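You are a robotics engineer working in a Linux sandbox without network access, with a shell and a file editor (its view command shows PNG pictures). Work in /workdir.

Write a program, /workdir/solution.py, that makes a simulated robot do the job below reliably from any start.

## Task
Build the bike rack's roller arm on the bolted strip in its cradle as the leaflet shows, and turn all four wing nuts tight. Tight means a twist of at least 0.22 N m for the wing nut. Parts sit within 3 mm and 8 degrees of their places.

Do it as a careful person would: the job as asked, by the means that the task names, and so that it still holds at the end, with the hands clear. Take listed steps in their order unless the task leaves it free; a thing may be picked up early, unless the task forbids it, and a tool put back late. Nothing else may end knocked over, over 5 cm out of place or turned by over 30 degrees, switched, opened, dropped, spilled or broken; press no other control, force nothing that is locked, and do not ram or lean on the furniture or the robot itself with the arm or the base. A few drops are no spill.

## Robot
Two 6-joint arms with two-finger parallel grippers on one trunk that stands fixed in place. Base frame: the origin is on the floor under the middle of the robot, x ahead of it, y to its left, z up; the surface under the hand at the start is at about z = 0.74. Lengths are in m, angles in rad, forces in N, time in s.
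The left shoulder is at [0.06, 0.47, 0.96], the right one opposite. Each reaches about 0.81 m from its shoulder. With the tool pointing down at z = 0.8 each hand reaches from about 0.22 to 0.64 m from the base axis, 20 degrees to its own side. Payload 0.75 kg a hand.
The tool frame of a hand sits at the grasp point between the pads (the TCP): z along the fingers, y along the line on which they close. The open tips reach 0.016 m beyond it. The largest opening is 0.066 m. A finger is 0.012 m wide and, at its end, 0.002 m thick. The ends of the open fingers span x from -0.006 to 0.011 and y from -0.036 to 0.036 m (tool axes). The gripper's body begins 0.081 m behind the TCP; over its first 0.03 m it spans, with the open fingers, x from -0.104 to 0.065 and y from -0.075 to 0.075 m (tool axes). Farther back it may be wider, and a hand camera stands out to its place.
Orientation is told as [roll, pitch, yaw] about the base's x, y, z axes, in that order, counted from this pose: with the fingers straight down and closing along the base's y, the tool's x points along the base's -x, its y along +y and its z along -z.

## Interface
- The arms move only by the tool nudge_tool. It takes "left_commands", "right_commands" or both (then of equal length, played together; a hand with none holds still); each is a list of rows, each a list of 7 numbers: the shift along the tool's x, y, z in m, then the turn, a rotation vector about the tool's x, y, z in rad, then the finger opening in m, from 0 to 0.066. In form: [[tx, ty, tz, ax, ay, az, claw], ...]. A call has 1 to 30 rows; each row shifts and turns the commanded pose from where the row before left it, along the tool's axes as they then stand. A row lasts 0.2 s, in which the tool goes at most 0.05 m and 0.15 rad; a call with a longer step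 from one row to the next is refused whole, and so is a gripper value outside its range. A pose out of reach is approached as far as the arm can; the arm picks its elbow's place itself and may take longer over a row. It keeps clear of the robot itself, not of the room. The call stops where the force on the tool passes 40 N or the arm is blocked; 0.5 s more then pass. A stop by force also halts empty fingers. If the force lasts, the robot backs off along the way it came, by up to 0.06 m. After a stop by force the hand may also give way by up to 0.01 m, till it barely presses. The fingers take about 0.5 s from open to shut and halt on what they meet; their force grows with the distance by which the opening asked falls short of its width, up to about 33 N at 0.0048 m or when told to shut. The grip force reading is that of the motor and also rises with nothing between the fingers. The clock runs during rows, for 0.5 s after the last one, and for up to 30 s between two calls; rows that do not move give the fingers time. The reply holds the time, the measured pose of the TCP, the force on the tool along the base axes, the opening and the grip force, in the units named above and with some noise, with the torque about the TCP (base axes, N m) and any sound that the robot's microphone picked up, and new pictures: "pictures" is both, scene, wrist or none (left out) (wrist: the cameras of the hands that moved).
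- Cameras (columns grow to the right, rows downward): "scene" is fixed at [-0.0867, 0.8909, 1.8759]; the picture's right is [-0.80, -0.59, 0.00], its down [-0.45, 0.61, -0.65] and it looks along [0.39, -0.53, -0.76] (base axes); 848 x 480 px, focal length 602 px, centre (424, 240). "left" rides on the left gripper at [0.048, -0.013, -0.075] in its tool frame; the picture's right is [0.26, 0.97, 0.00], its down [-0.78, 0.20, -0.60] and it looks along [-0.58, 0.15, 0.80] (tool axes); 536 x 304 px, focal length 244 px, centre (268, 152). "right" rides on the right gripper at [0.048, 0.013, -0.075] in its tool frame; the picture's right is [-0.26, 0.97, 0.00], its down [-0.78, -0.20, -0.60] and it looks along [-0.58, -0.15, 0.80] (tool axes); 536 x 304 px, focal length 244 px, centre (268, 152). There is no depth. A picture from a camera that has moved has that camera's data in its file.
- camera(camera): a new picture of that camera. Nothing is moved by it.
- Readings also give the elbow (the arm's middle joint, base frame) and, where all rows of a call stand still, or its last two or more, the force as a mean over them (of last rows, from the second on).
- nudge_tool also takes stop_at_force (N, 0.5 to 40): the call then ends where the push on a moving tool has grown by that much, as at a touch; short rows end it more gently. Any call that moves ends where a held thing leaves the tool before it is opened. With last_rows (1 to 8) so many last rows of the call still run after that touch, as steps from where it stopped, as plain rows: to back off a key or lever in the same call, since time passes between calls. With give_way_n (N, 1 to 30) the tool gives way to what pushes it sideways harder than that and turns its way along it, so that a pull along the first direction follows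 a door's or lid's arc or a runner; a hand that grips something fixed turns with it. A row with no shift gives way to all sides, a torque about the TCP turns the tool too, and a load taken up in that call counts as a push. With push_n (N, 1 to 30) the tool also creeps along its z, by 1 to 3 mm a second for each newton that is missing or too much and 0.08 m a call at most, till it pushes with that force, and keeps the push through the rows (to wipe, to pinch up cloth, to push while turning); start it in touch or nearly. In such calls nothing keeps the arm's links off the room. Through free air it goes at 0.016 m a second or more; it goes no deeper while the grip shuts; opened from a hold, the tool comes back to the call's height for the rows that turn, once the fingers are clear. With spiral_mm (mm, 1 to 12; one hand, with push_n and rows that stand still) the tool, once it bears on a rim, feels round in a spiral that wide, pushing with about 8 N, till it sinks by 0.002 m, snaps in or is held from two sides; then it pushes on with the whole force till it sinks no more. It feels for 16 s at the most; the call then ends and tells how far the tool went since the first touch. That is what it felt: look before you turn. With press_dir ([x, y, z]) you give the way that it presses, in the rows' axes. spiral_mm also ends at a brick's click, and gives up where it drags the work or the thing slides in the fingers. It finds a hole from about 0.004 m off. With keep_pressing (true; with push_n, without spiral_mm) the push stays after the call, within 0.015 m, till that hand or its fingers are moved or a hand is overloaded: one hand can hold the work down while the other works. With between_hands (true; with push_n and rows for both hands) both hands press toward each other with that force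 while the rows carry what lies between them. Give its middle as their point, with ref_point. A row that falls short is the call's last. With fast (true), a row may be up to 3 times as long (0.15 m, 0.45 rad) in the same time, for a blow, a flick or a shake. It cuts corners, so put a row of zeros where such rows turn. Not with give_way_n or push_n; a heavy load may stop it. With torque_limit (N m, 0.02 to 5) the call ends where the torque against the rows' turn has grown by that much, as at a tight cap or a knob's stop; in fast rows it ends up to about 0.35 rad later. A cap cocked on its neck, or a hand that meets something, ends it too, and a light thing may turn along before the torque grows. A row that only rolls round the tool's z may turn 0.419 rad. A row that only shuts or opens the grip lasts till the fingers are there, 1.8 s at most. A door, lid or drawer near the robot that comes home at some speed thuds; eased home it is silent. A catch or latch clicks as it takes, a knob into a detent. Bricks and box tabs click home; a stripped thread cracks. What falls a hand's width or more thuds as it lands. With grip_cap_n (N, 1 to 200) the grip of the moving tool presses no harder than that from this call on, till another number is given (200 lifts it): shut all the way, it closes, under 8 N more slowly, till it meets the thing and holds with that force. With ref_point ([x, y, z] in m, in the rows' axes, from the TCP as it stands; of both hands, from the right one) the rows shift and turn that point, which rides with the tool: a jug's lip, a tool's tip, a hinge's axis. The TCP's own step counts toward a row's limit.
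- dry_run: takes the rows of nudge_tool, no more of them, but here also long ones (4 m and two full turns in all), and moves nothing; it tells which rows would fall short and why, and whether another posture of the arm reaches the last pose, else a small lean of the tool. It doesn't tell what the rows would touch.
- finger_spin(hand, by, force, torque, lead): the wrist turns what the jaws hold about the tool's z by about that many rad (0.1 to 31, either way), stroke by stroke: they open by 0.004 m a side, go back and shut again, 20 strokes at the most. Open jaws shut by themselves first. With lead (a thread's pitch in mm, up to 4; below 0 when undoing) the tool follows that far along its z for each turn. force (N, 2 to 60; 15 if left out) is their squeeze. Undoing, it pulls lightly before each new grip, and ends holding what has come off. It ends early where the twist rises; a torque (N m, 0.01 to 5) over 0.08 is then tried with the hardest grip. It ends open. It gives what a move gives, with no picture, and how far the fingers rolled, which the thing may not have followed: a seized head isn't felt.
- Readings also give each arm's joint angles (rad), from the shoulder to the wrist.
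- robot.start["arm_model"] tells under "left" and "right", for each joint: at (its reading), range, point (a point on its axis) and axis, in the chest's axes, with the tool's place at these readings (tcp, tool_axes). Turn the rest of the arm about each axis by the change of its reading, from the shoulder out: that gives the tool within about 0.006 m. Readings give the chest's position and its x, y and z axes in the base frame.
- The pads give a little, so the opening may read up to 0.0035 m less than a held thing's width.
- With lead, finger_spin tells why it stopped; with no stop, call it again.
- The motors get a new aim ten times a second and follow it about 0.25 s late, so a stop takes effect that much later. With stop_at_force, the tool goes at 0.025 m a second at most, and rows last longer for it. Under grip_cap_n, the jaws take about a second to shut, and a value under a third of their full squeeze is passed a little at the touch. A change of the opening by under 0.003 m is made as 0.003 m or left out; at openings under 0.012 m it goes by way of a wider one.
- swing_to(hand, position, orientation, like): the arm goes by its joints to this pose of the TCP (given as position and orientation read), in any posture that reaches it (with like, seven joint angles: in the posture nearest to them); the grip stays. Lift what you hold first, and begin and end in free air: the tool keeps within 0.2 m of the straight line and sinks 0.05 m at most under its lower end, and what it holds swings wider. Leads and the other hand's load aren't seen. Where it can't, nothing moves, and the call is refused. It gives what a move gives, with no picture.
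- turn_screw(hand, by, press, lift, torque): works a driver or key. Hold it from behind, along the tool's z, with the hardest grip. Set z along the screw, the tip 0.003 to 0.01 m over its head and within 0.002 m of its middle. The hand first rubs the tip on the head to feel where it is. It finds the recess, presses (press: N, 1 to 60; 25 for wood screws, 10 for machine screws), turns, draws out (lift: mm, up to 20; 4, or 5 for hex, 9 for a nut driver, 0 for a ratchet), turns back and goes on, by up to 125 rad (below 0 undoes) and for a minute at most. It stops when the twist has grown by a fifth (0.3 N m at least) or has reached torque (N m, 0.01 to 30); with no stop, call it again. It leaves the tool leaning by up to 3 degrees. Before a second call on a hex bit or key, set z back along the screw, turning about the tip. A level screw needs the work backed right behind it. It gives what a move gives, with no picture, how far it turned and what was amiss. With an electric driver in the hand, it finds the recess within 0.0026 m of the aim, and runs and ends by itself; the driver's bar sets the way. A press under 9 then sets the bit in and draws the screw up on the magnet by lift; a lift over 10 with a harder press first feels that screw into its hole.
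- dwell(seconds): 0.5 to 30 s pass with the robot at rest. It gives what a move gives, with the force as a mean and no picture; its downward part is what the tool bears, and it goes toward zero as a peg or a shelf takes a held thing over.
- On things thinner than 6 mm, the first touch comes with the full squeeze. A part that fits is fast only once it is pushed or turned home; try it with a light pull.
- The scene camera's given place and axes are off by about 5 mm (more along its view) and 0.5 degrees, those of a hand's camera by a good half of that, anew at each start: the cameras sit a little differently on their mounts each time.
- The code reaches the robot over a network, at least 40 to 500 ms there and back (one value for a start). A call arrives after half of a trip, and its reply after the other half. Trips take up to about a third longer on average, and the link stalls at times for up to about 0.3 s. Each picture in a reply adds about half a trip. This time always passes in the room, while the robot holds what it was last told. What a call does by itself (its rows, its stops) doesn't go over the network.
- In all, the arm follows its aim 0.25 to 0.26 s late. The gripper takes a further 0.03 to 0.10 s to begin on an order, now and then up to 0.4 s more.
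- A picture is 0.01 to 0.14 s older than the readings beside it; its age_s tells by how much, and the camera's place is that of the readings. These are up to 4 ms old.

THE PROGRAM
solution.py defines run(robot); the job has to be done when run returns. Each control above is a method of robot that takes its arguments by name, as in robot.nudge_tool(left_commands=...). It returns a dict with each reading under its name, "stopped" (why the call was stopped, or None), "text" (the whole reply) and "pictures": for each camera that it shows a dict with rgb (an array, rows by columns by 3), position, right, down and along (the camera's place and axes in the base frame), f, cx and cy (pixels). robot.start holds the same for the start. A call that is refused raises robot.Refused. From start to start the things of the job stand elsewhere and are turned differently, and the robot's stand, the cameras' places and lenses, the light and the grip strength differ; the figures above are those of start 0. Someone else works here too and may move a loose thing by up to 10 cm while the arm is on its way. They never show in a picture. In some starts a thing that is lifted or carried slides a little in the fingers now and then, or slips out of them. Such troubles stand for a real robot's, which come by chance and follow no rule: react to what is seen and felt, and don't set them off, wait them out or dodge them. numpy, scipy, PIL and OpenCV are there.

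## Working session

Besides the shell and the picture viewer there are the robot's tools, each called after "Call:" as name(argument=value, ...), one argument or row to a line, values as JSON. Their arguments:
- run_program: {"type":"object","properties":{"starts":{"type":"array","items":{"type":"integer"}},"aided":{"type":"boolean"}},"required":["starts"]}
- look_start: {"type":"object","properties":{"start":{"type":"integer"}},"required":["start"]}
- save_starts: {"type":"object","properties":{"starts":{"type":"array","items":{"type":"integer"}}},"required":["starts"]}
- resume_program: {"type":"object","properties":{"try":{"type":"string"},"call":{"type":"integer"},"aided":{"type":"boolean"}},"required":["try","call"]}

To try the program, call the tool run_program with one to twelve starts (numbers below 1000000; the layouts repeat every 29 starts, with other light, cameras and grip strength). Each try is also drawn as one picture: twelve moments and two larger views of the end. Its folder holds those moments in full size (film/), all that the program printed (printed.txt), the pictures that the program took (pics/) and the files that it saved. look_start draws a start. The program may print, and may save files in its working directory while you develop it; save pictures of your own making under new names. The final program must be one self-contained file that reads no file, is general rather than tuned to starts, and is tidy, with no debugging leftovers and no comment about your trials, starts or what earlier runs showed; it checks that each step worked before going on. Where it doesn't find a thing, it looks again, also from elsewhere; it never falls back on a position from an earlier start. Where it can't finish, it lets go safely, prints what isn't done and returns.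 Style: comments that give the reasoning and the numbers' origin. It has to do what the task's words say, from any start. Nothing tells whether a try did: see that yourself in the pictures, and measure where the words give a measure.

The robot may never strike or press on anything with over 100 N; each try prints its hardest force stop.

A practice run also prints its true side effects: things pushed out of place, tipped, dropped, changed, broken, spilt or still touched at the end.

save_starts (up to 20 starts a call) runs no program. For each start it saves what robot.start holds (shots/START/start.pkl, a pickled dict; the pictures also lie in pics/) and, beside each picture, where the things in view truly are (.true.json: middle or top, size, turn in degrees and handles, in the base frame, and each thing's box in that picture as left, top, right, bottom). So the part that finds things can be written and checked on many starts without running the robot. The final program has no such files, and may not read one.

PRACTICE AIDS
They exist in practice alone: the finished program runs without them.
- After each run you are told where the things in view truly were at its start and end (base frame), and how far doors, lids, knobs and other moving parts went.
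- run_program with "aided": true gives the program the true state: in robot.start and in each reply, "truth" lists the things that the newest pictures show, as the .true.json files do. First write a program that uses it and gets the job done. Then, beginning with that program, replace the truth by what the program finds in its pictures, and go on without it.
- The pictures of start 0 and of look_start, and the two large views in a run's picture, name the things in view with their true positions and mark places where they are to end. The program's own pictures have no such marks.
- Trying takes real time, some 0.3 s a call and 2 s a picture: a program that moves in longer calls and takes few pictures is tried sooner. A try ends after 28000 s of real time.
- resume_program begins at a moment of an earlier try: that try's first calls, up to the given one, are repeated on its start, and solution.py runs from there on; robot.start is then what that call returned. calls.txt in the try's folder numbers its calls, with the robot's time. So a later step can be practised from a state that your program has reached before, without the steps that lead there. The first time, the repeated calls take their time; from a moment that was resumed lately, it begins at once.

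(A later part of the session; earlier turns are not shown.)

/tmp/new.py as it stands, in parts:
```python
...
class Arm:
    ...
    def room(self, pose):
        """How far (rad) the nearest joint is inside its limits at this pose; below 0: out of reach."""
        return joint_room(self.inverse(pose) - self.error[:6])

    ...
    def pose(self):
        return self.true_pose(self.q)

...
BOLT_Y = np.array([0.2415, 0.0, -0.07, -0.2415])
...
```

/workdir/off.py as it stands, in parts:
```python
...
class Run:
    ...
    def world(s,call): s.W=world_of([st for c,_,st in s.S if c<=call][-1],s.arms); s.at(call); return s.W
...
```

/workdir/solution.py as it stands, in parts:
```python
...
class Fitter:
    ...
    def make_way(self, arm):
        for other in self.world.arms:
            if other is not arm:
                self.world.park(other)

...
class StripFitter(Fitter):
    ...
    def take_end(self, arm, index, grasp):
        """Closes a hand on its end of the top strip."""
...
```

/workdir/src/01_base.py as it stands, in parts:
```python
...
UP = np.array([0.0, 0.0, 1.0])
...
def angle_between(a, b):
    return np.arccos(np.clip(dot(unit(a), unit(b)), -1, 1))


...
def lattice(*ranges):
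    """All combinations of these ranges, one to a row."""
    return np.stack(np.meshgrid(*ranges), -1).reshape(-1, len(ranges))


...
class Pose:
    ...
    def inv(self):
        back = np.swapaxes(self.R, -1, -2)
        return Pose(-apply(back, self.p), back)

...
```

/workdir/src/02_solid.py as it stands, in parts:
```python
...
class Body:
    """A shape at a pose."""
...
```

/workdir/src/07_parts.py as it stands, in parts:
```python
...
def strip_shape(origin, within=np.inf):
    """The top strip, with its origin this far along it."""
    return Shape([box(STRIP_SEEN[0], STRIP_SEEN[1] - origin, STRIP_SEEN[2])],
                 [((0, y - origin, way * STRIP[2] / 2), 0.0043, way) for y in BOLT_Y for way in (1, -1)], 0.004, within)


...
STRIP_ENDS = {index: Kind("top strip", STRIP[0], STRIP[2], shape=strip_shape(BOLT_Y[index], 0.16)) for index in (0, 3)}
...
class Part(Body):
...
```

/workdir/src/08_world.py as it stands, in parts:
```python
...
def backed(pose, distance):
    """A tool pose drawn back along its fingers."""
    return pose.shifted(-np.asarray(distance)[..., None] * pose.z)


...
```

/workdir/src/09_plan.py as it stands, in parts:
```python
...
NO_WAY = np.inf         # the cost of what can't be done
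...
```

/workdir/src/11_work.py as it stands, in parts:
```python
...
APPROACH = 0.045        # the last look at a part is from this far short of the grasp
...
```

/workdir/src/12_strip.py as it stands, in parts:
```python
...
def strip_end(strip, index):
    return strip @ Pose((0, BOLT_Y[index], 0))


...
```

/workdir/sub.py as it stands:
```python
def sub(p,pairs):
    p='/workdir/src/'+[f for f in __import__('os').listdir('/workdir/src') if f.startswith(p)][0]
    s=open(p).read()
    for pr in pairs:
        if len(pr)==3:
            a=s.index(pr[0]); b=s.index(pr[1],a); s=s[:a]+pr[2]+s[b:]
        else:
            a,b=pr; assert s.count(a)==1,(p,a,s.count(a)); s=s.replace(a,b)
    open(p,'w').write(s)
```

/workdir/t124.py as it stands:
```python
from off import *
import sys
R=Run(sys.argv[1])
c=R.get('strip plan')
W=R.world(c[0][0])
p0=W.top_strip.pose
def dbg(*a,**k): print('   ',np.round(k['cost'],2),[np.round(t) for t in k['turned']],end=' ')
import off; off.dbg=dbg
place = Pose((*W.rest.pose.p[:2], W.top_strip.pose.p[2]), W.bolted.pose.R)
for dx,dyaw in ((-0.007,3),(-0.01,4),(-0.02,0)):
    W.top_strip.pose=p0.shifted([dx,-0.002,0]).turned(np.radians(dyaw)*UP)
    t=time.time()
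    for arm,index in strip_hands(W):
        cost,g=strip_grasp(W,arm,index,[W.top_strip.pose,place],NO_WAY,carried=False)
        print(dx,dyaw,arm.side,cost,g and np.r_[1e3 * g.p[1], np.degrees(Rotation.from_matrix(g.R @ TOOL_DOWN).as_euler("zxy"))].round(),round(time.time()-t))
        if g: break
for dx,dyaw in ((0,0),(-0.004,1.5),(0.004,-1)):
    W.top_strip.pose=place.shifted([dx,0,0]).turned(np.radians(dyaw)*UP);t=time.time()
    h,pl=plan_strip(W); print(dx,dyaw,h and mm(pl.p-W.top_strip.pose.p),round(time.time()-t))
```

```bash
cd /workdir; cat > e1.py <<'E'
from sub import sub
sub('12',[('''    inward, along, across, flip = lattice((-0.014, 0.004, 0.024, 0.045, 0.07, 0.1) + (0.13, 0.15) * (not carried),
                                          np.radians(np.arange(-50, 51, 10)), np.radians(np.arange(-15, 16, 5)),
                                          (-1, 1)).T
''','''    spots = (-0.014, 0.004, 0.024, 0.045, 0.07, 0.1) if carried else np.arange(0.04, 0.25, 0.04)
    inward, along, across, flip = lattice(spots, np.radians(np.arange(-50, 51, 10)),
                                          np.radians(np.arange(-15, 16, 5)), (-1, 1)).T
'''),
('''            + 0.5 * along ** 2 + 12 * across ** 2 + 6 * np.abs(inward - 0.01) * carried
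            + np.where(arm.room(backed(lying[0], APPROACH)) > 0, 0, NO_WAY)
            + 3 * np.maximum(angle_between(camera.p, UP) - 0.5, 0)
            + 5 * np.maximum(np.abs(hole[:, 1] / hole[:, 2]) - 0.45, 0))
''','''            + 0.5 * along ** 2 + 12 * across ** 2 + np.where(arm.room(backed(lying[0], APPROACH)) > 0, 0, NO_WAY))
    if carried:
        cost += (6 * np.abs(inward - 0.01) + 3 * np.maximum(angle_between(camera.p, UP) - 0.5, 0)
                 + 5 * np.maximum(np.abs(hole[:, 1] / hole[:, 2]) - 0.45, 0))
'''),
('''        end = Part(STRIP_ENDS[index], strip_end(world.top_strip.pose, index))
''','''        end = Body(strip_shape(BOLT_Y[index], max(0.16, 2 * abs(grasp.p[1]))), strip_end(world.top_strip.pose, index))
'''),
('''        arm.held = Part(end.kind, arm.pose.inv() @ fit.pose)
''','''        arm.held = Part(STRIP_ENDS[index], arm.pose.inv() @ fit.pose)
'''),
])
E
python3 e1.py; grep -n "class Body" -A22 src/02_solid.py; grep -n "class Part" -A14 src/07_parts.py;  grep -n "class Kind" -A22 src/07_parts.py; sed -n '/^class Fit/,/^def /p' src/06_fit.py | head -90;  (python3 t124.py 043_start116 > /tmp/a.txt 2>&1 &  python3 t124.py 044_start133 > /tmp/b.txt 2>&1; wait; cat /tmp/a.txt /tmp/b.txt)
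```

```text
93:class Body:
94-    """A shape at a pose."""
95-
96-    def __init__(self, shape, pose):
97-        self.shape, self.pose = shape, pose
98-
99-    def hides(self, eye, points):
100-        eye, points = self.pose.into(eye), self.pose.into(points)
101-        ray = unit(points - eye)
102-        if len(points) == 0 or norm(np.cross(ray, eye)).min() > self.shape.radius:
103-            return np.zeros(len(points), bool)
104-        return np.any([solid.hides(eye, points) for solid in self.shape.solids], 0)
105-
106-    def gap(self, points, cap):
107-        """Distances of points from the body, up to a cap."""
108-        gap = np.full(len(points), float(cap))
109-        corners = self.pose.out(self.shape.corners)
110-        near = np.flatnonzero(points[:, 2] < corners[:, 2].max() + cap)
111-        near = near[((points[near] > corners.min(0) - cap) & (points[near] < corners.max(0) + cap)).all(1)]
112-        local = self.pose.into(points[near])
113-        for solid in self.shape.solids if len(near) else ():
114-            gap[near] = np.minimum(gap[near], solid.gap(local))
115-        return gap
102:class Part(Body):
103-    def __init__(self, kind, pose):
104-        super().__init__(kind.shape, pose)
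105-        self.kind = kind
106-        self.score, self.views = 1.0, []        # how well it was recognised, and in which views
107-        self.failures = 0                       # a cost for what has gone wrong with it
108-        self.turns = 0.0                        # of a nut on a bolt: how far it has been turned
109-        self.dragged = np.zeros(3)              # the way in which it was last dragged
110-        self.stops = 0                          # how often it has been put down on its way
5:class Kind:
6-    """A kind of part, with its hole along z and its origin in the middle. `width` is what the fingers span.
7-    The sizes are those measured in close pictures; `bevel` is what its rounded edges take off the visible length."""
8-
9-    def __init__(self, name, width, length, sides=24, bevel=0.0006, shape=None):
10-        self.name, self.width, self.length, self.sides = name, width, length, sides
11-        end = length / 2 - bevel
12-        self.shape = shape or Shape([prism(width / 2, -end, end, sides)],
13-                                    [((0, 0, way * length / 2), 0.0043, way) for way in (1, -1)], 0.003)
14-        self.skin = np.vstack([solid.skin(0.008) for solid in self.shape.solids])
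15-
16-
17-WING = np.array([(7.0, -8.8), (10.7, -8.7), (19.5, 1.7), (19.0, 8.2), (15.7, 10.2), (11.3, 8.0), (6.7, -1.0)]) / 1000
18-NUT = Kind("wing nut", 0.039, 0.022, sides=2, shape=Shape(
19-    [prism(0.0078, -0.011, -0.0016)]
20-    + [Solid([[x, way * y, z] for y, z in WING for x in (-0.0015, 0.0015)]) for way in (1, -1)],
21-    [((0, 0, -0.011), 0.0042, -1), ((0, 0, -0.0016), 0.0042, 1)], 0.0015))
22-NUT_FOOT, NUT_MOUTH = np.array([0, 0, -NUT.length / 2]), np.array([0, 0, -0.0016])     # the two ends of its hole
23-WASHER = Kind("washer", 0.024, 0.005)
24-ROLLER = Kind("roller", 0.035, 0.06)
25-PULLEY = Kind("pulley", 0.05, 0.014)
26-SHORT = Kind("short spacer", 0.0353, 0.028, sides=8, bevel=0.0003)
27-LONG = Kind("long spacer", 0.0353, 0.071, sides=8, bevel=0.0003)
class Fit:
    """A body's pose fitted to pictures. `unsure` holds the ways in which the first guess may be off
    (see slide and twist); `share` tells how much of the contour in view lies on edges."""

    def __init__(self, body, views, unsure, others=(), tries=1500, stages=3):
        unsure = np.vstack(unsure)
        self.shape, amounts = body.shape, np.zeros(len(unsure))
        self.pose, self.share, self.count = body.pose, 0.0, 0
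        distance = min(norm(view.camera.p - body.pose.p) for view in views)
        size = norm(unsure[:, 3:]).max() + min(body.shape.radius, 0.04) * norm(unsure[:, :3]).max()
        reach = int(np.clip(2.2 * size * views[0].f / distance, 4, 22))
        for stage in range(stages):
            trace = Trace(Body(self.shape, self.pose), views, reach, others)
            self.count = len(trace.slope)
            if self.count < 8:
                return
            slope, step, sigma = trace.slope @ unsure.T, np.zeros(len(unsure)), max(1.0, reach / 8)
            if stage == 0:
                guesses = np.random.default_rng(0).normal(size=(tries, len(unsure))) * 1.2
                guesses[0] = 0
                score = trace.scores(guesses @ unsure, 1.3 * sigma) - 0.005 * self.count * dot(guesses, guesses)
                steps = guesses[np.argsort(-score)[:4]]
            else:
                steps = step[None]
            # Mean shift: each point is drawn to the edges near it. Neighbouring points err alike,
            # so against the first guess each counts as good to 1.5 pixels only.
            for width in (1.3 * sigma, sigma, sigma, 0.8 * sigma, 0.8 * sigma):
                match = trace.match(steps @ slope.T, width)
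                weight = match.max(0) / 1.5 ** 2
                target = (match ** 2 * trace.place).sum(0) / ((match ** 2).sum(0) + 1e-30)
                matrix = slope.T * weight[:, None] @ slope + np.eye(len(unsure))
                steps = np.linalg.solve(matrix, ((weight * target) @ slope - amounts)[..., None])[..., 0]
            met = trace.match(steps @ slope.T, max(0.9, 0.6 * sigma)).max(0)
            best = (met.mean(-1) - 0.005 * dot(steps + amounts, steps + amounts)).argmax()
            amounts += steps[best]
            self.pose, self.share = moved(self.pose, steps[best] @ unsure), met[best].mean()
            reach = max(4, reach // 2)
-0.007 3 left 2.1603911052447664 [-154.   90.  -20.  -10.] 2
-0.01 4 left inf None 1
-0.01 4 right inf None 1
-0.02 0 left inf None 1
-0.02 0 right 2.8696889281341162 [ 33. -90.  40. -15.] 2
    1.42 [array([-27., -90.,   0.,  -5.]), array([-20., -90.,  20., -10.])] 0 0 [0. 0. 0.] 0
    1.61 [array([-27., -90.,   0.,   0.]), array([-20., -90.,  20., -10.])] -0.004 1.5 [0. 0. 0.] 2
    1.49 [array([-27., -90.,   0., -10.]), array([-21., -90.,  30.,  -5.])] 0.004 -1 [0. 0. 0.] 1
-0.007 3 left 1.0914301230833516 [-194.   90.  -20.  -10.] 1
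-0.01 4 left 1.1339033850143923 [-194.   90.  -20.   -5.] 1
-0.02 0 left 1.5658535373374598 [-194.   90.  -20.   -5.] 2
    2.58 [array([ 20.,  90., -20.,  -5.]), array([-21., -90.,  40., -10.])] 0 0 [ -5. -30.   0.] 3
    2.51 [array([ 21.,  90., -40.,  -5.]), array([-21., -90.,  30., -10.])] -0.004 1.5 [ -5. -60.   0.] 4
    2.3 [array([  0.,  90., -10.,   0.]), array([-21., -90.,  30., -10.])] 0.004 -1 [ -5. -60.   0.] 1
```

```bash
cd /workdir; cat > e1.py <<'E'
from sub import sub
sub('12',[('''            if grasp:
                self.take_end(arm, index, grasp)
                self.slide_strip''','''            if grasp:
                self.make_way(arm)
                self.take_end(arm, index, grasp)
                self.slide_strip''')])
E
python3 e1.py; cat final.sh b.sh; ./final.sh; md5sum solution.py; wc -l solution.py; awk 'length>120' solution.py | head; python3 -m pyflakes solution.py 2>&1 | head; sed -n '/^def strip_grasp/,/^    def release_strip/p' solution.py; cp -r src bak/src_2035
```

```text
#!/bin/bash
cat src/*.py | grep -v '^\s*dbg(' > solution.py && python3 -m py_compile solution.py && echo built final && wc -l solution.py && grep -c dbg solution.py
#!/bin/bash
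cat src/*.py exp/log.py exp/common.py exp/$1.py > solution.py && python3 -m py_compile solution.py && echo built $1
built final
2953 solution.py
0
f4441e14c5421bcb435a02443febc440  solution.py
2953 solution.py
python3.13: No module named pyflakes
def strip_grasp(world, arm, index, places, limit, carried=True):
    """The best hold on one end of the top strip at all these places and, if it is to be carried, on the bolts: its
    cost, and the tool's pose in that end's axes. The fingers close across the width, near the hole. They may lean along
    the strip; leaning across it, they hold it by two edges, which friction allows."""
    spots = (-0.014, 0.004, 0.024, 0.045, 0.07, 0.1) if carried else np.arange(0.04, 0.25, 0.04)
    inward, along, across, flip = lattice(spots, np.radians(np.arange(-50, 51, 10)),
                                          np.radians(np.arange(-15, 16, 5)), (-1, 1)).T
    turned = about(1, across) @ about(0, along) @ about(2, flip * np.pi / 2) @ TOOL_DOWN
    grasps = Pose(np.outer(inward, (0, -arm.sign, 0)) - apply(turned, [PAD_X, 0, 0.008]), turned)
    lying = [strip_end(place, index) @ grasps for place in places]
    built = world.bolt(index).shifted((BUILT_TOP - STRIP[2] / 2 - BOLT_TOP) * UP) @ grasps if carried else lying[-1]
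    # The camera should look steeply down at the hole, and have it well inside its picture.
    camera = grasps @ arm.mount
    hole = camera.inv().p
    cost = (np.maximum(reach_cost(arm, lying[0], 0.01), reach_cost(arm, lying[-1], 0.14)) + reach_cost(arm, built, 0.05)
            + 0.5 * along ** 2 + 12 * across ** 2 + np.where(arm.room(backed(lying[0], APPROACH)) > 0, 0, NO_WAY))
    if carried:
        cost += (6 * np.abs(inward - 0.01) + 3 * np.maximum(angle_between(camera.p, UP) - 0.5, 0)
                 + 5 * np.maximum(np.abs(hole[:, 1] / hole[:, 2]) - 0.45, 0))
    best = (limit, None)
    for k in np.argsort(cost):
        if cost[k] >= best[0]:
            break
        gap = 0.01
        for poses in (lying[-1][k].shifted(np.arange(0, 0.15, 0.02)[:, None] * UP),
                      backed(lying[0][k], [0.02, APPROACH]),
                      lying[0][k].toward(lying[-1][k], np.linspace(0, 1, 6)),
                      built[k].shifted(np.arange(0, 0.05, 0.02)[:, None] * UP)):
            if gap > 0.003:
                gap = min(gap, world.clearance(arm, poses, STRIP_OPENING, but=[world.top_strip]).min())
        if gap > 0.003 and cost[k] + 150 * (0.01 - gap) < best[0]:
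            best = (cost[k] + 150 * (0.01 - gap), grasps[k])
    return best if best[1] else (NO_WAY, None)


def strip_hands(world):
    """Both arms, each with its end of the top strip; first the one that is nearer to it."""
    return sorted(zip(world.arms, STRIP_ENDS),
                  key=lambda own: norm(own[0].shoulder - strip_end(world.top_strip.pose, own[1]).p))


def plan_strip(world):
    """For both hands in their order: the arm, its end and its grasp (None if there is no way); and the place at which
    the second hand takes hold. Where the strip lies far out and to one side, the nearer hand first slides it over its
    rest toward the other."""
    here, best = world.top_strip.pose, (NO_WAY, None, None)
    first, second = strip_hands(world)
    skin = STRIP_SHAPE.solids[0].skin(0.008)
    # The rest's blocks are 0.135 m from its middle and 0.044 m wide, so they still carry the strip after these moves.
    places, askew = [(0, here)], turn_vector(here.R)[2]
    places += [(0.5 + 3 * far, here.shifted([-0.005, -first[0].sign * far, 0]).turned(-share * askew * UP))
               for far in (0, 0.03, 0.06, 0.09, 0.12) for share in (0, 1)]
    obstacles = world.bodies([world.top_strip, world.rest])
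    for cost, place in places:
        if place is not here and min(body.gap(place.out(skin), 0.01).min() for body in obstacles) < 0.004:
            continue
        far, far_grasp = strip_grasp(world, *second, [place], best[0] - cost - 0.2)
        if far_grasp:
            near, near_grasp = strip_grasp(world, *first, [here, place], best[0] - cost - far)
            if near_grasp:
                best = (cost + far + near, [(*first, near_grasp), (*second, far_grasp)], place)
    return best[1:]


class StripFitter(Fitter):
    """The top strip goes over all four bolts at once, so it takes both hands."""

    def __init__(self, world):
        super().__init__(world)
        self.way_back = {}      # for each hand, the poses through which it has lifted the strip

    def take_end(self, arm, index, grasp):
        """Closes a hand on its end of the top strip."""
        world, hands = self.world, Hands(arm)
        end = Body(strip_shape(BOLT_Y[index], max(0.16, 2 * abs(grasp.p[1]))), strip_end(world.top_strip.pose, index))
        hands.grip(OPEN)
        world.go(arm, backed(end.pose @ grasp, APPROACH))
        fit = Fit(end, [look(arm)], [slide(0.005), slide(0.001, [UP]), twist(0.015)], sum(world.stacks, []))
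        if fit.share < 0.4:
            raise Trouble("the top strip is not where it was")
        tool = fit.pose @ grasp
        hands.grip(STRIP_OPENING)
        hands.creep([tool], tool.z)
        hands.grip(0)
        if not -0.005 < arm.width - STRIP[0] < 0.004:
            raise Trouble(f"the fingers closed to {arm.width:.4f} m on the top strip")
        arm.held = Part(STRIP_ENDS[index], arm.pose.inv() @ fit.pose)

    def slide_strip(self, arm, index, grasp, place):
        Hands(arm).line([strip_end(place, index).shifted(0.002 * UP) @ grasp], 0.008)
        self.world.top_strip.pose = place

    def straighten_strip(self):
        """Lays the strip straight over the middle of its rest. An end that lies against the cradle leaves no room
        for a finger, so one hand does that from farther in, and lets go again."""
        world = self.world
        place = Pose((*world.rest.pose.p[:2], world.top_strip.pose.p[2]), world.bolted.pose.R)
        for arm, index in strip_hands(world):
            grasp = strip_grasp(world, arm, index, [world.top_strip.pose, place], NO_WAY, carried=False)[1]
            if grasp:
                self.make_way(arm)
                self.take_end(arm, index, grasp)
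                self.slide_strip(arm, index, grasp, place)
                self.release_strip([arm])
                world.top_strip.pose = self.find_strip(place, world.bolted.pose)[0]
                return

    def take_strip(self):
        world = self.world
        self.way_back = {}
        holds, place = plan_strip(world)
        if not holds:
            self.straighten_strip()
            holds, place = plan_strip(world)
        if not holds:
            raise Trouble("the hands can't reach both ends of the top strip")
        for arm, index, grasp in holds:
            self.take_end(arm, index, grasp)
            if place is not world.top_strip.pose:
                self.slide_strip(arm, index, grasp, place)
        hands = Hands(*world.arms)
        # The arms reach higher the nearer they come, so the last 20 mm are gained on the way to the bolts.
        level = (BOLT_TIP + STRIP[2] / 2 - place.p[2]) * UP
        shifts = np.array([0 * UP, 0.015 * UP, level,
                           level + 0.02 * UP + (world.bolted.pose.p - place.p) * [0.4, 0, 0]])
        self.way_back = {arm: arm.pose.shifted(shifts) for arm in world.arms}
        for k in (1, 2, 3):
            hands.line([way[k] for way in self.way_back.values()], 0.008 if k == 1 else 0.015)

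    def release_strip(self, arms):
```

Call:
run_program(
  starts=[145,148,149,150,151,152,153,154,155,156,157,158],
)

```text
start 145: the program ran to its end; ended at 2539 s after 1508 calls; force stops 0; side effects: none; picture: runs/046_start145/film.png
truly, at the start (base frame, m): top strip middle [0.621, 0.089, 0.768], turned -85.0 degrees; rack roller middle [0.412, 0.369, 0.77], turned -62.0 degrees; nylon washer middle [0.46, 0.487, 0.759], turned -90.0 degrees; nylon washer middle [0.46, 0.553, 0.759], turned -90.0 degrees; short spacer middle [0.401, 0.44, 0.759], turned 73.0 degrees; rack roller middle [0.69, -0.195, 0.758], turned -93.0 degrees; nylon washer middle [0.46, -0.227, 0.759], turned -90.0 degrees; nylon washer middle [0.46, -0.293, 0.759], turned -90.0 degrees; short spacer middle [0.524, -0.202, 0.763], turned -54.0 degrees; rope pulley middle [0.571, -0.308, 0.756], turned 150.0 degrees; long spacer middle [0.692, 0.523, 0.758], turned -102.0 degrees; wing nut middle [0.542, 0.552, 0.757], turned 140.0 degrees; wing nut middle [0.369, 0.597, 0.748], turned -142.0 degrees; wing nut middle [0.397, -0.187, 0.748], turned 28.0 degrees; wing nut middle [0.357, -0.275, 0.757], turned 25.0 degrees; right peg board middle [0.495, -0.26, 0.752], turned -90.0 degrees
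truly, at the end (base frame, m): top strip middle [0.517, 0.131, 0.861], turned -91.0 degrees; rack roller middle [0.521, 0.371, 0.818], turned -55.0 degrees; rack roller middle [0.515, -0.112, 0.818], turned 177.0 degrees; rope pulley middle [0.517, 0.06, 0.818], turned 128.0 degrees; long spacer middle [0.517, 0.129, 0.818], turned 67.0 degrees; wing nut middle [0.518, 0.13, 0.88], turned 56.0 degrees; wing nut middle [0.515, -0.111, 0.88], turned 107.0 degrees; wing nut middle [0.517, 0.06, 0.88], turned -147.0 degrees; wing nut middle [0.521, 0.372, 0.88], turned -148.0 degrees; left peg board middle [0.496, 0.52, 0.751], turned -90.0 degrees
Trying again: a move was stopped: stopped in row 3 (left hand): the held thing left the tool; the commanded pose is now the measured one.
The roller arm is built and its four wing nuts are tight.

start 148: the program ran to its end; ended at 2331 s after 1362 calls; force stops 0; side effects: none; picture: runs/046_start148/film.png
truly, at the start (base frame, m): top strip middle [0.63, 0.063, 0.768], turned -84.0 degrees; rack roller middle [0.6, 0.387, 0.779], turned -90.0 degrees; nylon washer middle [0.46, 0.387, 0.759], turned -90.0 degrees; nylon washer middle [0.46, 0.453, 0.759], turned -90.0 degrees; short spacer middle [0.408, 0.281, 0.754], turned 114.0 degrees; rack roller middle [0.617, -0.316, 0.779], turned -5.0 degrees; nylon washer middle [0.46, -0.327, 0.759], turned -90.0 degrees; nylon washer middle [0.46, -0.393, 0.759], turned -90.0 degrees; short spacer middle [0.53, -0.327, 0.763], turned -90.0 degrees; rope pulley middle [0.558, -0.414, 0.756], turned 16.0 degrees; long spacer middle [0.668, 0.539, 0.758], turned -28.0 degrees; wing nut middle [0.408, 0.443, 0.757], turned -25.0 degrees; wing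 nut middle [0.522, 0.467, 0.757], turned -138.0 degrees; wing nut middle [0.65, -0.367, 0.748], turned 8.0 degrees; wing nut middle [0.352, -0.438, 0.748], turned -131.0 degrees; bolted strip middle [0.52, 0.03, 0.823], turned -90.0 degrees
truly, at the end (base frame, m): top strip middle [0.53, 0.032, 0.866], turned -89.0 degrees; rack roller middle [0.521, 0.272, 0.816], turned -88.0 degrees; short spacer middle [0.532, -0.038, 0.846], turned -45.0 degrees; rack roller middle [0.538, -0.21, 0.829], turned 5.0 degrees; short spacer middle [0.533, -0.04, 0.804], turned 9.0 degrees; rope pulley middle [0.532, -0.04, 0.825], turned 115.0 degrees; long spacer middle [0.53, 0.031, 0.823], turned -66.0 degrees; wing nut middle [0.522, 0.273, 0.878], turned 139.0 degrees; wing nut middle [0.537, -0.21, 0.891], turned -21.0 degrees; wing nut middle [0.65, -0.367, 0.748], turned 8.0 degrees; wing nut middle [0.352, -0.438, 0.748], turned -131.0 degrees; right peg board middle [0.494, -0.361, 0.752], turned -90.0 degrees; left peg board middle [0.492, 0.42, 0.751], turned -90.0 degrees
Trying again: the washer does not sit in the fingers as it should.
Trying again: the top strip jams on the bolts.
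Trying again: a move was stopped: stopped in row 7 (left hand): the held thing left the tool; the commanded pose is now the measured one.
Trying again: a bolt is not to be seen where it was.
Trying again: a bolt is not to be seen where it was.
Trying again: the wing nut is not to be seen on its bolt.
Trying again: the wing nut is not to be seen on its bolt.
Trying again: the wing nut is not to be seen on its bolt.
Trying again: the wing nut is not to be seen on its bolt.
Giving up: the wing nut on bolt 4 could not be tightened. Not done: wing nut tight on bolt 4, wing nut tight on bolt 2, wing nut tight on bolt 3, last check of the wing nuts.

start 149: the program ran to its end; ended at 565 s after 375 calls; force stops 0; side effects: none; picture: runs/046_start149/film.png
truly, at the start (base frame, m): top strip middle [0.623, 0.107, 0.768], turned -88.0 degrees; rack roller middle [0.427, 0.384, 0.77], turned -80.0 degrees; nylon washer middle [0.46, 0.487, 0.759], turned -90.0 degrees; nylon washer middle [0.46, 0.553, 0.759], turned -90.0 degrees; short spacer middle [0.586, 0.449, 0.76], turned 106.0 degrees; rack roller middle [0.38, -0.187, 0.779], turned -1.0 degrees; nylon washer middle [0.468, -0.218, 0.759], turned -92.0 degrees; nylon washer middle [0.465, -0.284, 0.759], turned -92.0 degrees; short spacer middle [0.518, -0.197, 0.763], turned -179.0 degrees; rope pulley middle [0.364, -0.25, 0.756], turned -108.0 degrees; long spacer middle [0.535, 0.56, 0.784], turned 26.0 degrees; wing nut middle [0.546, 0.503, 0.757], turned 170.0 degrees; wing nut middle [0.39, 0.553, 0.76], turned -180.0 degrees; wing nut middle [0.655, -0.3, 0.748], turned -54.0 degrees; wing nut middle [0.398, -0.319, 0.75], turned 178.0 degrees; bolted strip middle [0.52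, 0.13, 0.823], turned -90.0 degrees
truly, at the end (base frame, m): top strip middle [0.623, 0.107, 0.768], turned -88.0 degrees; rack roller middle [0.427, 0.384, 0.77], turned -80.0 degrees; nylon washer middle [0.409, 0.236, 0.742], turned -135.0 degrees; nylon washer middle [0.526, 0.374, 0.785], turned -44.0 degrees; short spacer middle [0.586, 0.449, 0.76], turned 106.0 degrees; rack roller middle [0.38, -0.187, 0.779], turned -1.0 degrees; nylon washer middle [0.371, -0.084, 0.742], turned 98.0 degrees; rope pulley middle [0.364, -0.25, 0.756], turned -108.0 degrees; long spacer middle [0.535, 0.56, 0.784], turned 26.0 degrees; wing nut middle [0.544, 0.504, 0.757], turned 170.0 degrees; wing nut middle [0.39, 0.553, 0.76], turned 180.0 degrees; wing nut middle [0.655, -0.3, 0.748], turned -54.0 degrees; left peg board middle [0.495, 0.521, 0.751], turned -90.0 degrees; right peg board middle [0.502, -0.253, 0.752], turned -92.0 degrees; plywood spacer middle [0.148, -0.853, 0.931], turned 92.0 degrees
Trying again: a bolt is not to be seen where it was.
Trying again: a bolt is not to be seen where it was.
Trying again: a bolt is not to be seen where it was.
Trying again: a bolt is not to be seen where it was.
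Trying again: a bolt is not to be seen where it was.
Giving up: no washer could be brought onto bolt 4. Not done: washer on bolt 4, short spacer on bolt 3, roller on bolt 1, roller on bolt 4, pulley on bolt 3, washer on bolt 1, washer on bolt 4, short spacer on bolt 3, long spacer on bolt 2, top strip on the bolts, wing nut tight on bolt 1, wing nut tight on bolt 4, wing nut tight on bolt 2, wing nut tight on bolt 3, last check of the wing nuts.

start 150: the program ran to its end; ended at 2660 s after 1465 calls; force stops 0; side effects: none; picture: runs/046_start150/film.png
truly, at the start (base frame, m): top strip middle [0.622, -0.053, 0.768], turned -89.0 degrees; rack roller middle [0.433, 0.184, 0.77], turned 93.0 degrees; nylon washer middle [0.46, 0.287, 0.759], turned -90.0 degrees; nylon washer middle [0.46, 0.353, 0.759], turned -90.0 degrees; short spacer middle [0.54, 0.249, 0.761], turned -70.0 degrees; rack roller middle [0.424, -0.42, 0.779], turned 96.0 degrees; nylon washer middle [0.47, -0.421, 0.759], turned -93.0 degrees; short spacer middle [0.54, -0.424, 0.763], turned -93.0 degrees; rope pulley middle [0.537, -0.49, 0.764], turned -93.0 degrees; long spacer middle [0.682, 0.32, 0.758], turned -93.0 degrees; wing nut middle [0.391, 0.342, 0.757], turned -166.0 degrees; wing nut middle [0.543, 0.36, 0.757], turned 180.0 degrees; wing nut middle [0.374, -0.469, 0.757], turned -43.0 degrees; bolted strip middle [0.52, -0.07, 0.823], turned -90.0 degrees; arm cradle middle [0.52, -0.07, 0.76], turned -90.0 degrees; left peg board middle [0.495, 0.32, 0.751], turned -90.0 degrees
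truly, at the end (base frame, m): top strip middle [0.515, -0.073, 0.861], turned -91.0 degrees; short spacer middle [0.515, -0.142, 0.839], turned -103.0 degrees; rack roller middle [0.515, -0.314, 0.818], turned 97.0 degrees; short spacer middle [0.516, -0.141, 0.797], turned 22.0 degrees; rope pulley middle [0.515, -0.143, 0.818], turned 93.0 degrees; long spacer middle [0.516, -0.072, 0.818], turned -15.0 degrees; wing nut middle [0.514, -0.313, 0.88], turned 90.0 degrees; wing nut middle [0.517, 0.17, 0.88], turned -126.0 degrees; wing nut middle [0.515, -0.142, 0.88], turned 63.0 degrees; wing nut middle [0.516, -0.072, 0.88], turned -132.0 degrees; left peg board middle [0.493, 0.321, 0.751], turned -90.0 degrees; right peg board middle [0.5, -0.457, 0.752], turned -92.0 degrees
Trying again: a move was stopped: stopped in row 5 (right hand): the held thing left the tool; the commanded pose is now the measured one.
The roller arm is built and its four wing nuts are tight.

start 151: the program ran to its end; ended at 3139 s after 1607 calls; force stops 0; side effects: none; picture: runs/046_start151/film.png
truly, at the start (base frame, m): top strip middle [0.58, -0.052, 0.768], turned -89.0 degrees; rack roller middle [0.553, 0.333, 0.779], turned -92.0 degrees; nylon washer middle [0.413, 0.339, 0.759], turned -92.0 degrees; nylon washer middle [0.416, 0.405, 0.759], turned -92.0 degrees; short spacer middle [0.498, 0.31, 0.763], turned -78.0 degrees; rack roller middle [0.537, -0.402, 0.779], turned -97.0 degrees; nylon washer middle [0.398, -0.385, 0.759], turned -97.0 degrees; nylon washer middle [0.39, -0.451, 0.759], turned -97.0 degrees; short spacer middle [0.521, -0.462, 0.763], turned -30.0 degrees; rope pulley middle [0.458, -0.415, 0.761],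 turned -109.0 degrees; long spacer middle [0.505, 0.427, 0.784], turned -7.0 degrees; wing nut middle [0.313, 0.356, 0.757], turned -174.0 degrees; wing nut middle [0.372, 0.362, 0.757], turned -152.0 degrees; wing nut middle [0.433, -0.497, 0.748], turned 144.0 degrees; wing nut middle [0.351, -0.459, 0.757], turned 86.0 degrees; bolted strip middle [0.47, -0.02, 0.823], turned -90.0 degrees
truly, at the end (base frame, m): top strip middle [0.468, -0.021, 0.861], turned -91.0 degrees; rack roller middle [0.472, 0.221, 0.818], turned -98.0 degrees; short spacer middle [0.468, -0.09, 0.839], turned 157.0 degrees; rack roller middle [0.465, -0.262, 0.818], turned -101.0 degrees; short spacer middle [0.467, -0.091, 0.797], turned 52.0 degrees; rope pulley middle [0.468, -0.091, 0.818], turned 118.0 degrees; wing nut middle [0.472, 0.221, 0.88], turned -136.0 degrees; left peg board middle [0.453, 0.371, 0.751], turned -92.0 degrees; right peg board middle [0.428, -0.421, 0.752], turned -97.0 degrees
Trying again: the wing nut has slipped out of the left hand.
Trying again: the fingers closed to 0.0317 m on a wing nut.
The roller arm is built and its four wing nuts are tight.

start 152: the program ran to its end; ended at 3070 s after 1598 calls; force stops 0; side effects: none; picture: runs/046_start152/film.png
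truly, at the start (base frame, m): top strip middle [0.579, 0.104, 0.768], turned -89.0 degrees; rack roller middle [0.386, 0.339, 0.77], turned 15.0 degrees; nylon washer middle [0.395, 0.424, 0.759], turned -89.0 degrees; nylon washer middle [0.394, 0.49, 0.759], turned -89.0 degrees; short spacer middle [0.514, 0.422, 0.763], turned -99.0 degrees; rack roller middle [0.578, -0.29, 0.779], turned -90.0 degrees; nylon washer middle [0.438, -0.291, 0.759], turned -90.0 degrees; nylon washer middle [0.438, -0.357, 0.759], turned -90.0 degrees; short spacer middle [0.508, -0.291, 0.763], turned -90.0 degrees; rope pulley middle [0.508, -0.357, 0.764], turned -90.0 degrees; long spacer middle [0.463, 0.5, 0.784], turned 124.0 degrees; wing nut middle [0.276, 0.403, 0.748], turned 39.0 degrees; wing nut middle [0.335, 0.47, 0.757], turned -122.0 degrees; wing nut middle [0.597, -0.357, 0.757], turned -23.0 degrees; wing nut middle [0.326, -0.302, 0.748], turned 75.0 degrees; bolted strip middle [0.47, 0.08, 0.823], turned -90.0 degrees
truly, at the end (base frame, m): top strip middle [0.471, 0.077, 0.861], turned -91.0 degrees; rack roller middle [0.472, 0.321, 0.818], turned 10.0 degrees; short spacer middle [0.468, 0.008, 0.797], turned 15.0 degrees; rack roller middle [0.468, -0.162, 0.818], turned -93.0 degrees; short spacer middle [0.468, 0.009, 0.839], turned -165.0 degrees; rope pulley middle [0.469, 0.009, 0.818], turned 159.0 degrees; long spacer middle [0.471, 0.078, 0.818], turned 112.0 degrees; wing nut middle [0.47, 0.078, 0.88], turned 57.0 degrees; wing nut middle [0.472, 0.32, 0.88], turned -156.0 degrees; wing nut middle [0.468, -0.163, 0.88], turned 91.0 degrees; left peg board middle [0.431, 0.457, 0.751], turned -89.0 degrees; right peg board middle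 [0.473, -0.325, 0.752], turned -89.0 degrees
Trying again: a move was stopped: stopped in row 8 (right hand): the held thing left the tool; the commanded pose is now the measured one.
Trying again: a move was stopped: stopped in row 2 (right hand): the held thing left the tool; the commanded pose is now the measured one.
The roller arm is built and its four wing nuts are tight.

start 153: the program ran to its end; ended at 2845 s after 1478 calls; force stops 0; side effects: none; picture: runs/046_start153/film.png
truly, at the start (base frame, m): top strip middle [0.619, -0.06, 0.768], turned -90.0 degrees; rack roller middle [0.604, 0.292, 0.779], turned -87.0 degrees; nylon washer middle [0.464, 0.285, 0.759], turned -87.0 degrees; nylon washer middle [0.461, 0.351, 0.759], turned -87.0 degrees; short spacer middle [0.399, 0.186, 0.754], turned -87.0 degrees; rack roller middle [0.314, -0.419, 0.757], turned 85.0 degrees; nylon washer middle [0.463, -0.427, 0.759], turned -91.0 degrees; nylon washer middle [0.461, -0.493, 0.759], turned -91.0 degrees; short spacer middle [0.631, -0.461, 0.763], turned -145.0 degrees; rope pulley middle [0.523, -0.409, 0.76], turned 87.0 degrees; long spacer middle [0.565, 0.372, 0.784], turned 14.0 degrees; wing nut middle [0.364, 0.269, 0.757], turned -2.0 degrees; wing nut middle [0.389, 0.363, 0.757], turned 51.0 degrees; wing nut middle [0.353, -0.535, 0.747], turned -76.0 degrees; wing nut middle [0.519, -0.512, 0.756], turned -96.0 degrees; bolted strip middle [0.52, -0.07, 0.823], turned -90.0 degrees
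truly, at the end (base frame, m): top strip middle [0.517, -0.071, 0.861], turned -90.0 degrees; rack roller middle [0.52, 0.17, 0.818], turned -88.0 degrees; rack roller middle [0.517, -0.312, 0.818], turned 5.0 degrees; short spacer middle [0.518, -0.142, 0.797], turned -23.0 degrees; rope pulley middle [0.518, -0.141, 0.818], turned 21.0 degrees; long spacer middle [0.518, -0.07, 0.818], turned 43.0 degrees; wing nut middle [0.519, -0.071, 0.88], turned 163.0 degrees; wing nut middle [0.52, 0.171, 0.88], turned 56.0 degrees; wing nut middle [0.518, -0.141, 0.88], turned -117.0 degrees; wing nut middle [0.517, -0.312, 0.88], turned -91.0 degrees; right peg board middle [0.497, -0.46, 0.752], turned -91.0 degrees; left peg board middle [0.513, 0.326, 0.751], turned -87.0 degrees
Trying again: the wing nut has slipped out of the left hand.
Trying again: a move was stopped: stopped in row 7 (right hand): the held thing left the tool; the commanded pose is now the measured one.
The roller arm is built and its four wing nuts are tight.

start 154: the program ran to its end; ended at 2459 s after 1422 calls; force stops 0; side effects: none; picture: runs/046_start154/film.png
truly, at the start (base frame, m): top strip middle [0.62, 0.125, 0.768], turned -90.0 degrees; rack roller middle [0.424, 0.303, 0.77], turned 28.0 degrees; nylon washer middle [0.476, 0.441, 0.759], turned -89.0 degrees; nylon washer middle [0.475, 0.507, 0.759], turned -89.0 degrees; short spacer middle [0.546, 0.442, 0.763], turned -89.0 degrees; rack roller middle [0.686, -0.267, 0.757], turned -87.0 degrees; nylon washer middle [0.46, -0.277, 0.759], turned -90.0 degrees; nylon washer middle [0.46, -0.343, 0.759], turned -90.0 degrees; short spacer middle [0.65, -0.356, 0.759], turned -24.0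 degrees; rope pulley middle [0.575, -0.354, 0.756], turned 170.0 degrees; long spacer middle [0.576, 0.518, 0.784], turned -156.0 degrees; wing nut middle [0.36, 0.454, 0.748], turned -6.0 degrees; wing nut middle [0.405, 0.506, 0.76], turned -179.0 degrees; wing nut middle [0.369, -0.242, 0.748], turned 34.0 degrees; wing nut middle [0.412, -0.384, 0.748], turned -73.0 degrees; bolted strip middle [0.52, 0.08, 0.823], turned -90.0 degrees
truly, at the end (base frame, m): top strip middle [0.519, 0.078, 0.861], turned -91.0 degrees; rack roller middle [0.52, 0.32, 0.818], turned 35.0 degrees; short spacer middle [0.518, 0.01, 0.839], turned 114.0 degrees; short spacer middle [0.518, 0.009, 0.797], turned 28.0 degrees; rope pulley middle [0.517, 0.01, 0.818], turned -93.0 degrees; long spacer middle [0.519, 0.079, 0.818], turned -84.0 degrees; wing nut middle [0.517, 0.009, 0.88], turned 0.0 degrees; wing nut middle [0.521, 0.321, 0.88], turned -126.0 degrees; wing nut middle [0.515, -0.162, 0.88], turned 89.0 degrees; wing nut middle [0.518, 0.079, 0.88], turned 56.0 degrees; left peg board middle [0.506, 0.474, 0.751], turned -89.0 degrees; right peg board middle [0.499, -0.309, 0.752], turned -90.0 degrees
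The roller arm is built and its four wing nuts are tight.

start 155: the program ran to its end; ended at 2746 s after 1636 calls; force stops 7, the hardest at 50 N; side effects: none; picture: runs/046_start155/film.png
truly, at the start (base frame, m): top strip middle [0.623, 0.072, 0.768], turned -85.0 degrees; rack roller middle [0.429, 0.317, 0.77], turned -139.0 degrees; nylon washer middle [0.46, 0.387, 0.759], turned -90.0 degrees; nylon washer middle [0.46, 0.453, 0.759], turned -90.0 degrees; short spacer middle [0.414, 0.244, 0.754], turned 116.0 degrees; rack roller middle [0.626, -0.333, 0.779], turned 23.0 degrees; nylon washer middle [0.46, -0.322, 0.759], turned -95.0 degrees; nylon washer middle [0.454, -0.388, 0.759], turned -95.0 degrees; short spacer middle [0.623, -0.413, 0.763], turned -92.0 degrees; rope pulley middle [0.506, -0.427, 0.755], turned -175.0 degrees; long spacer middle [0.618, 0.443, 0.784], turned 168.0 degrees; wing nut middle [0.339, 0.369, 0.748], turned 2.0 degrees; wing nut middle [0.397, 0.406, 0.757], turned 44.0 degrees; wing nut middle [0.392, -0.29, 0.753], turned 104.0 degrees; wing nut middle [0.378, -0.406, 0.757], turned -152.0 degrees; bolted strip middle [0.52, 0.03, 0.823], turned -90.0 degrees
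truly, at the end (base frame, m): top strip middle [0.523, 0.036, 0.861], turned -90.0 degrees; rack roller middle [0.519, 0.278, 0.818], turned -136.0 degrees; short spacer middle [0.522, -0.033, 0.839], turned -48.0 degrees; rack roller middle [0.523, -0.205, 0.818], turned 44.0 degrees; nylon washer middle [0.524, -0.205, 0.785], turned -95.0 degrees; short spacer middle [0.522, -0.033, 0.797], turned -67.0 degrees; rope pulley middle [0.523, -0.034, 0.818], turned -46.0 degrees; long spacer middle [0.523, 0.037, 0.818], turned 179.0 degrees; wing nut middle [0.523, 0.036, 0.88], turned -8.0 degrees; wing nut middle [0.52, 0.278, 0.88], turned -106.0 degrees; wing nut middle [0.458, -0.252, 0.754], turned 90.0 degrees; wing nut middle [0.525, -0.205, 0.88], turned 90.0 degrees; left peg board middle [0.495, 0.421, 0.751], turned -90.0 degrees
Trying again: the fingers closed to 0.0000 m on a wing nut.
Trying again: a move was stopped: stopped in row 3 (left hand): the held thing left the tool; the commanded pose is now the measured one.
Trying again: the fingers closed to 0.0149 m on a wing nut.
Trying again: the fingers met something on their way to a wing nut.
Trying again: the fingers met something on their way to a wing nut.
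Trying again: the fingers met something on their way to a wing nut.
Trying again: a move was stopped: stopped in row 2 (right hand): the force on the tool passed its limit at 46 N (the readings are from after the stop); the commanded pose is now the measured one.
Trying again: a move was stopped: stopped in row 2 (right hand): the force on the tool passed its limit at 50 N (the readings are from after the stop); the commanded pose is now the measured one.
Trying again: a move was stopped: stopped in row 2 (right hand): the force on the tool passed its limit at 45 N (the readings are from after the stop); the commanded pose is now the measured one.
Trying again: a move was stopped: stopped in row 1 (right hand): the force on the tool passed its limit at 43 N (the readings are from after the stop); the commanded pose is now the measured one.
Trying again: a move was stopped: stopped in row 2 (right hand): the force on the tool passed its limit at 48 N (the readings are from after the stop); the commanded pose is now the measured one.
Trying again: a move was stopped: stopped in row 2 (right hand): the force on the tool passed its limit at 48 N (the readings are from after the stop); the commanded pose is now the measured one.
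Trying again: a move was stopped: stopped in row 1 (right hand): the force on the tool passed its limit at 42 N (the readings are from after the stop); the commanded pose is now the measured one.
Giving up: no wing nut could be brought onto bolt 3. Not done: wing nut tight on bolt 3, last check of the wing nuts.

start 156: the program ran to its end; ended at 2672 s after 1497 calls; force stops 0; side effects: none; picture: runs/046_start156/film.png
truly, at the start (base frame, m): top strip middle [0.629, -0.074, 0.768], turned -87.0 degrees; rack roller middle [0.42, 0.185, 0.77], turned -14.0 degrees; nylon washer middle [0.461, 0.29, 0.759], turned -85.0 degrees; nylon washer middle [0.455, 0.355, 0.759], turned -85.0 degrees; short spacer middle [0.533, 0.256, 0.76], turned -174.0 degrees; rack roller middle [0.615, -0.425, 0.779], turned -84.0 degrees; nylon washer middle [0.483, -0.506, 0.759], turned -84.0 degrees; short spacer middle [0.557, -0.406, 0.763], turned 81.0 degrees; rope pulley middle [0.609, -0.537, 0.753], turned -156.0 degrees; long spacer middle [0.53, 0.331, 0.784], turned -162.0 degrees; wing nut middle [0.367, 0.266, 0.757], turned -168.0 degrees; wing nut middle [0.401, 0.332, 0.757], turned 157.0 degrees; wing nut middle [0.364, -0.48, 0.748], turned 18.0 degrees; wing nut middle [0.392, -0.531, 0.756], turned 114.0 degrees; bolted strip middle [0.52, -0.07, 0.823], turned -90.0 degrees; arm cradle middle [0.52, -0.07, 0.76], turned -90.0 degrees
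truly, at the end (base frame, m): top strip middle [0.519, -0.068, 0.861], turned -90.0 degrees; rack roller middle [0.519, 0.172, 0.818], turned -9.0 degrees; short spacer middle [0.518, -0.139, 0.839], turned -112.0 degrees; rack roller middle [0.518, -0.31, 0.818], turned -86.0 degrees; short spacer middle [0.518, -0.14, 0.797], turned 23.0 degrees; rope pulley middle [0.518, -0.139, 0.818], turned 4.0 degrees; long spacer middle [0.519, -0.069, 0.818], turned -136.0 degrees; wing nut middle [0.519, -0.069, 0.88], turned -78.0 degrees; wing nut middle [0.518, -0.139, 0.88], turned 72.0 degrees; wing nut middle [0.518, -0.311, 0.88], turned -153.0 degrees; wing nut middle [0.519, 0.172, 0.88], turned -139.0 degrees; left peg board middle [0.497, 0.327, 0.751], turned -84.0 degrees; right peg board middle [0.514, -0.47, 0.752], turned -84.0 degrees
Trying again: the fingers closed to 0.0099 m on a wing nut.
Trying again: the fingers closed to 0.0141 m on a wing nut.
Trying again: the fingers closed to 0.0000 m on a wing nut.
The roller arm is built and its four wing nuts are tight.

start 157: the program ran to its end; ended at 2619 s after 1397 calls; force stops 0; side effects: none; picture: runs/046_start157/film.png
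truly, at the start (base frame, m): top strip middle [0.63, 0.092, 0.768], turned -89.0 degrees; rack roller middle [0.589, 0.435, 0.779], turned -93.0 degrees; nylon washer middle [0.449, 0.442, 0.759], turned -93.0 degrees; nylon washer middle [0.452, 0.508, 0.759], turned -93.0 degrees; short spacer middle [0.419, 0.306, 0.754], turned -169.0 degrees; rack roller middle [0.588, -0.208, 0.758], turned 165.0 degrees; nylon washer middle [0.46, -0.277, 0.759], turned -90.0 degrees; nylon washer middle [0.46, -0.343, 0.759], turned -90.0 degrees; short spacer middle [0.517, -0.258, 0.763], turned 153.0 degrees; rope pulley middle [0.53, -0.343, 0.764], turned -90.0 degrees; long spacer middle [0.532, 0.504, 0.784], turned 55.0 degrees; wing nut middle [0.455, 0.548, 0.748], turned 22.0 degrees; wing nut middle [0.622, 0.507, 0.757], turned 29.0 degrees; wing nut middle [0.346, -0.247, 0.748], turned 41.0 degrees; wing nut middle [0.645, -0.329, 0.748], turned -26.0 degrees; bolted strip middle [0.52, 0.08, 0.823], turned -90.0 degrees
truly, at the end (base frame, m): top strip middle [0.52, 0.077, 0.861], turned -90.0 degrees; rack roller middle [0.519, 0.319, 0.818], turned -92.0 degrees; rack roller middle [0.519, -0.165, 0.818], turned -116.0 degrees; rope pulley middle [0.52, 0.007, 0.818], turned 13.0 degrees; wing nut middle [0.52, 0.077, 0.88], turned -73.0 degrees; wing nut middle [0.52, -0.165, 0.88], turned 90.0 degrees; wing nut middle [0.52, 0.318, 0.88], turned -122.0 degrees; wing nut middle [0.52, 0.007, 0.88], turned 93.0 degrees; left peg board middle [0.49, 0.472, 0.751], turned -93.0 degrees; right peg board middle [0.496, -0.31, 0.752], turned -90.0 degrees
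Trying again: a move was stopped: stopped in row 7 (left hand): the held thing left the tool; the commanded pose is now the measured one.
The roller arm is built and its four wing nuts are tight.

start 158: the program ran to its end; ended at 2785 s after 1628 calls; force stops 0; side effects: none; picture: runs/046_start158/film.png
truly, at the start (base frame, m): top strip middle [0.529, -0.189, 0.768], turned -91.0 degrees; rack roller middle [0.407, 0.168, 0.779], turned -104.0 degrees; nylon washer middle [0.36, 0.187, 0.759], turned -90.0 degrees; nylon washer middle [0.36, 0.253, 0.759], turned -90.0 degrees; short spacer middle [0.314, 0.109, 0.754], turned -24.0 degrees; rack roller middle [0.512, -0.618, 0.779], turned -62.0 degrees; nylon washer middle [0.36, -0.527, 0.759], turned -90.0 degrees; nylon washer middle [0.36, -0.593, 0.759], turned -90.0 degrees; short spacer middle [0.525, -0.513, 0.763], turned -108.0 degrees; rope pulley middle [0.424, -0.632, 0.754], turned 163.0 degrees; long spacer middle [0.584, 0.268, 0.758], turned -92.0 degrees; wing nut middle [0.246, 0.254, 0.748], turned -1.0 degrees; wing nut middle [0.307, 0.296, 0.748], turned 174.0 degrees; wing nut middle [0.447, -0.499, 0.757], turned 128.0 degrees; wing nut middle [0.249, -0.612, 0.748], turned 37.0 degrees; bolted strip middle [0.42, -0.17, 0.823], turned -90.0 degrees
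truly, at the end (base frame, m): top strip middle [0.42, -0.17, 0.861], turned -90.0 degrees; rack roller middle [0.42, 0.071, 0.818], turned -106.0 degrees; rack roller middle [0.42, -0.411, 0.818], turned -70.0 degrees; wing nut middle [0.421, 0.072, 0.88], turned 57.0 degrees; wing nut middle [0.42, -0.411, 0.88], turned 91.0 degrees; wing nut middle [0.42, -0.17, 0.88], turned 58.0 degrees; right peg board middle [0.396, -0.558, 0.752], turned -91.0 degrees; left peg board middle [0.395, 0.22, 0.751], turned -90.0 degrees; bolted strip middle [0.42, -0.17, 0.823], turned -90.0 degrees
Trying again: a move was stopped: stopped in row 3 (left hand): the held thing left the tool; the commanded pose is now the measured one.
Giving up: no wing nut could be brought onto bolt 3. Not done: wing nut tight on bolt 3, last check of the wing nuts.
```

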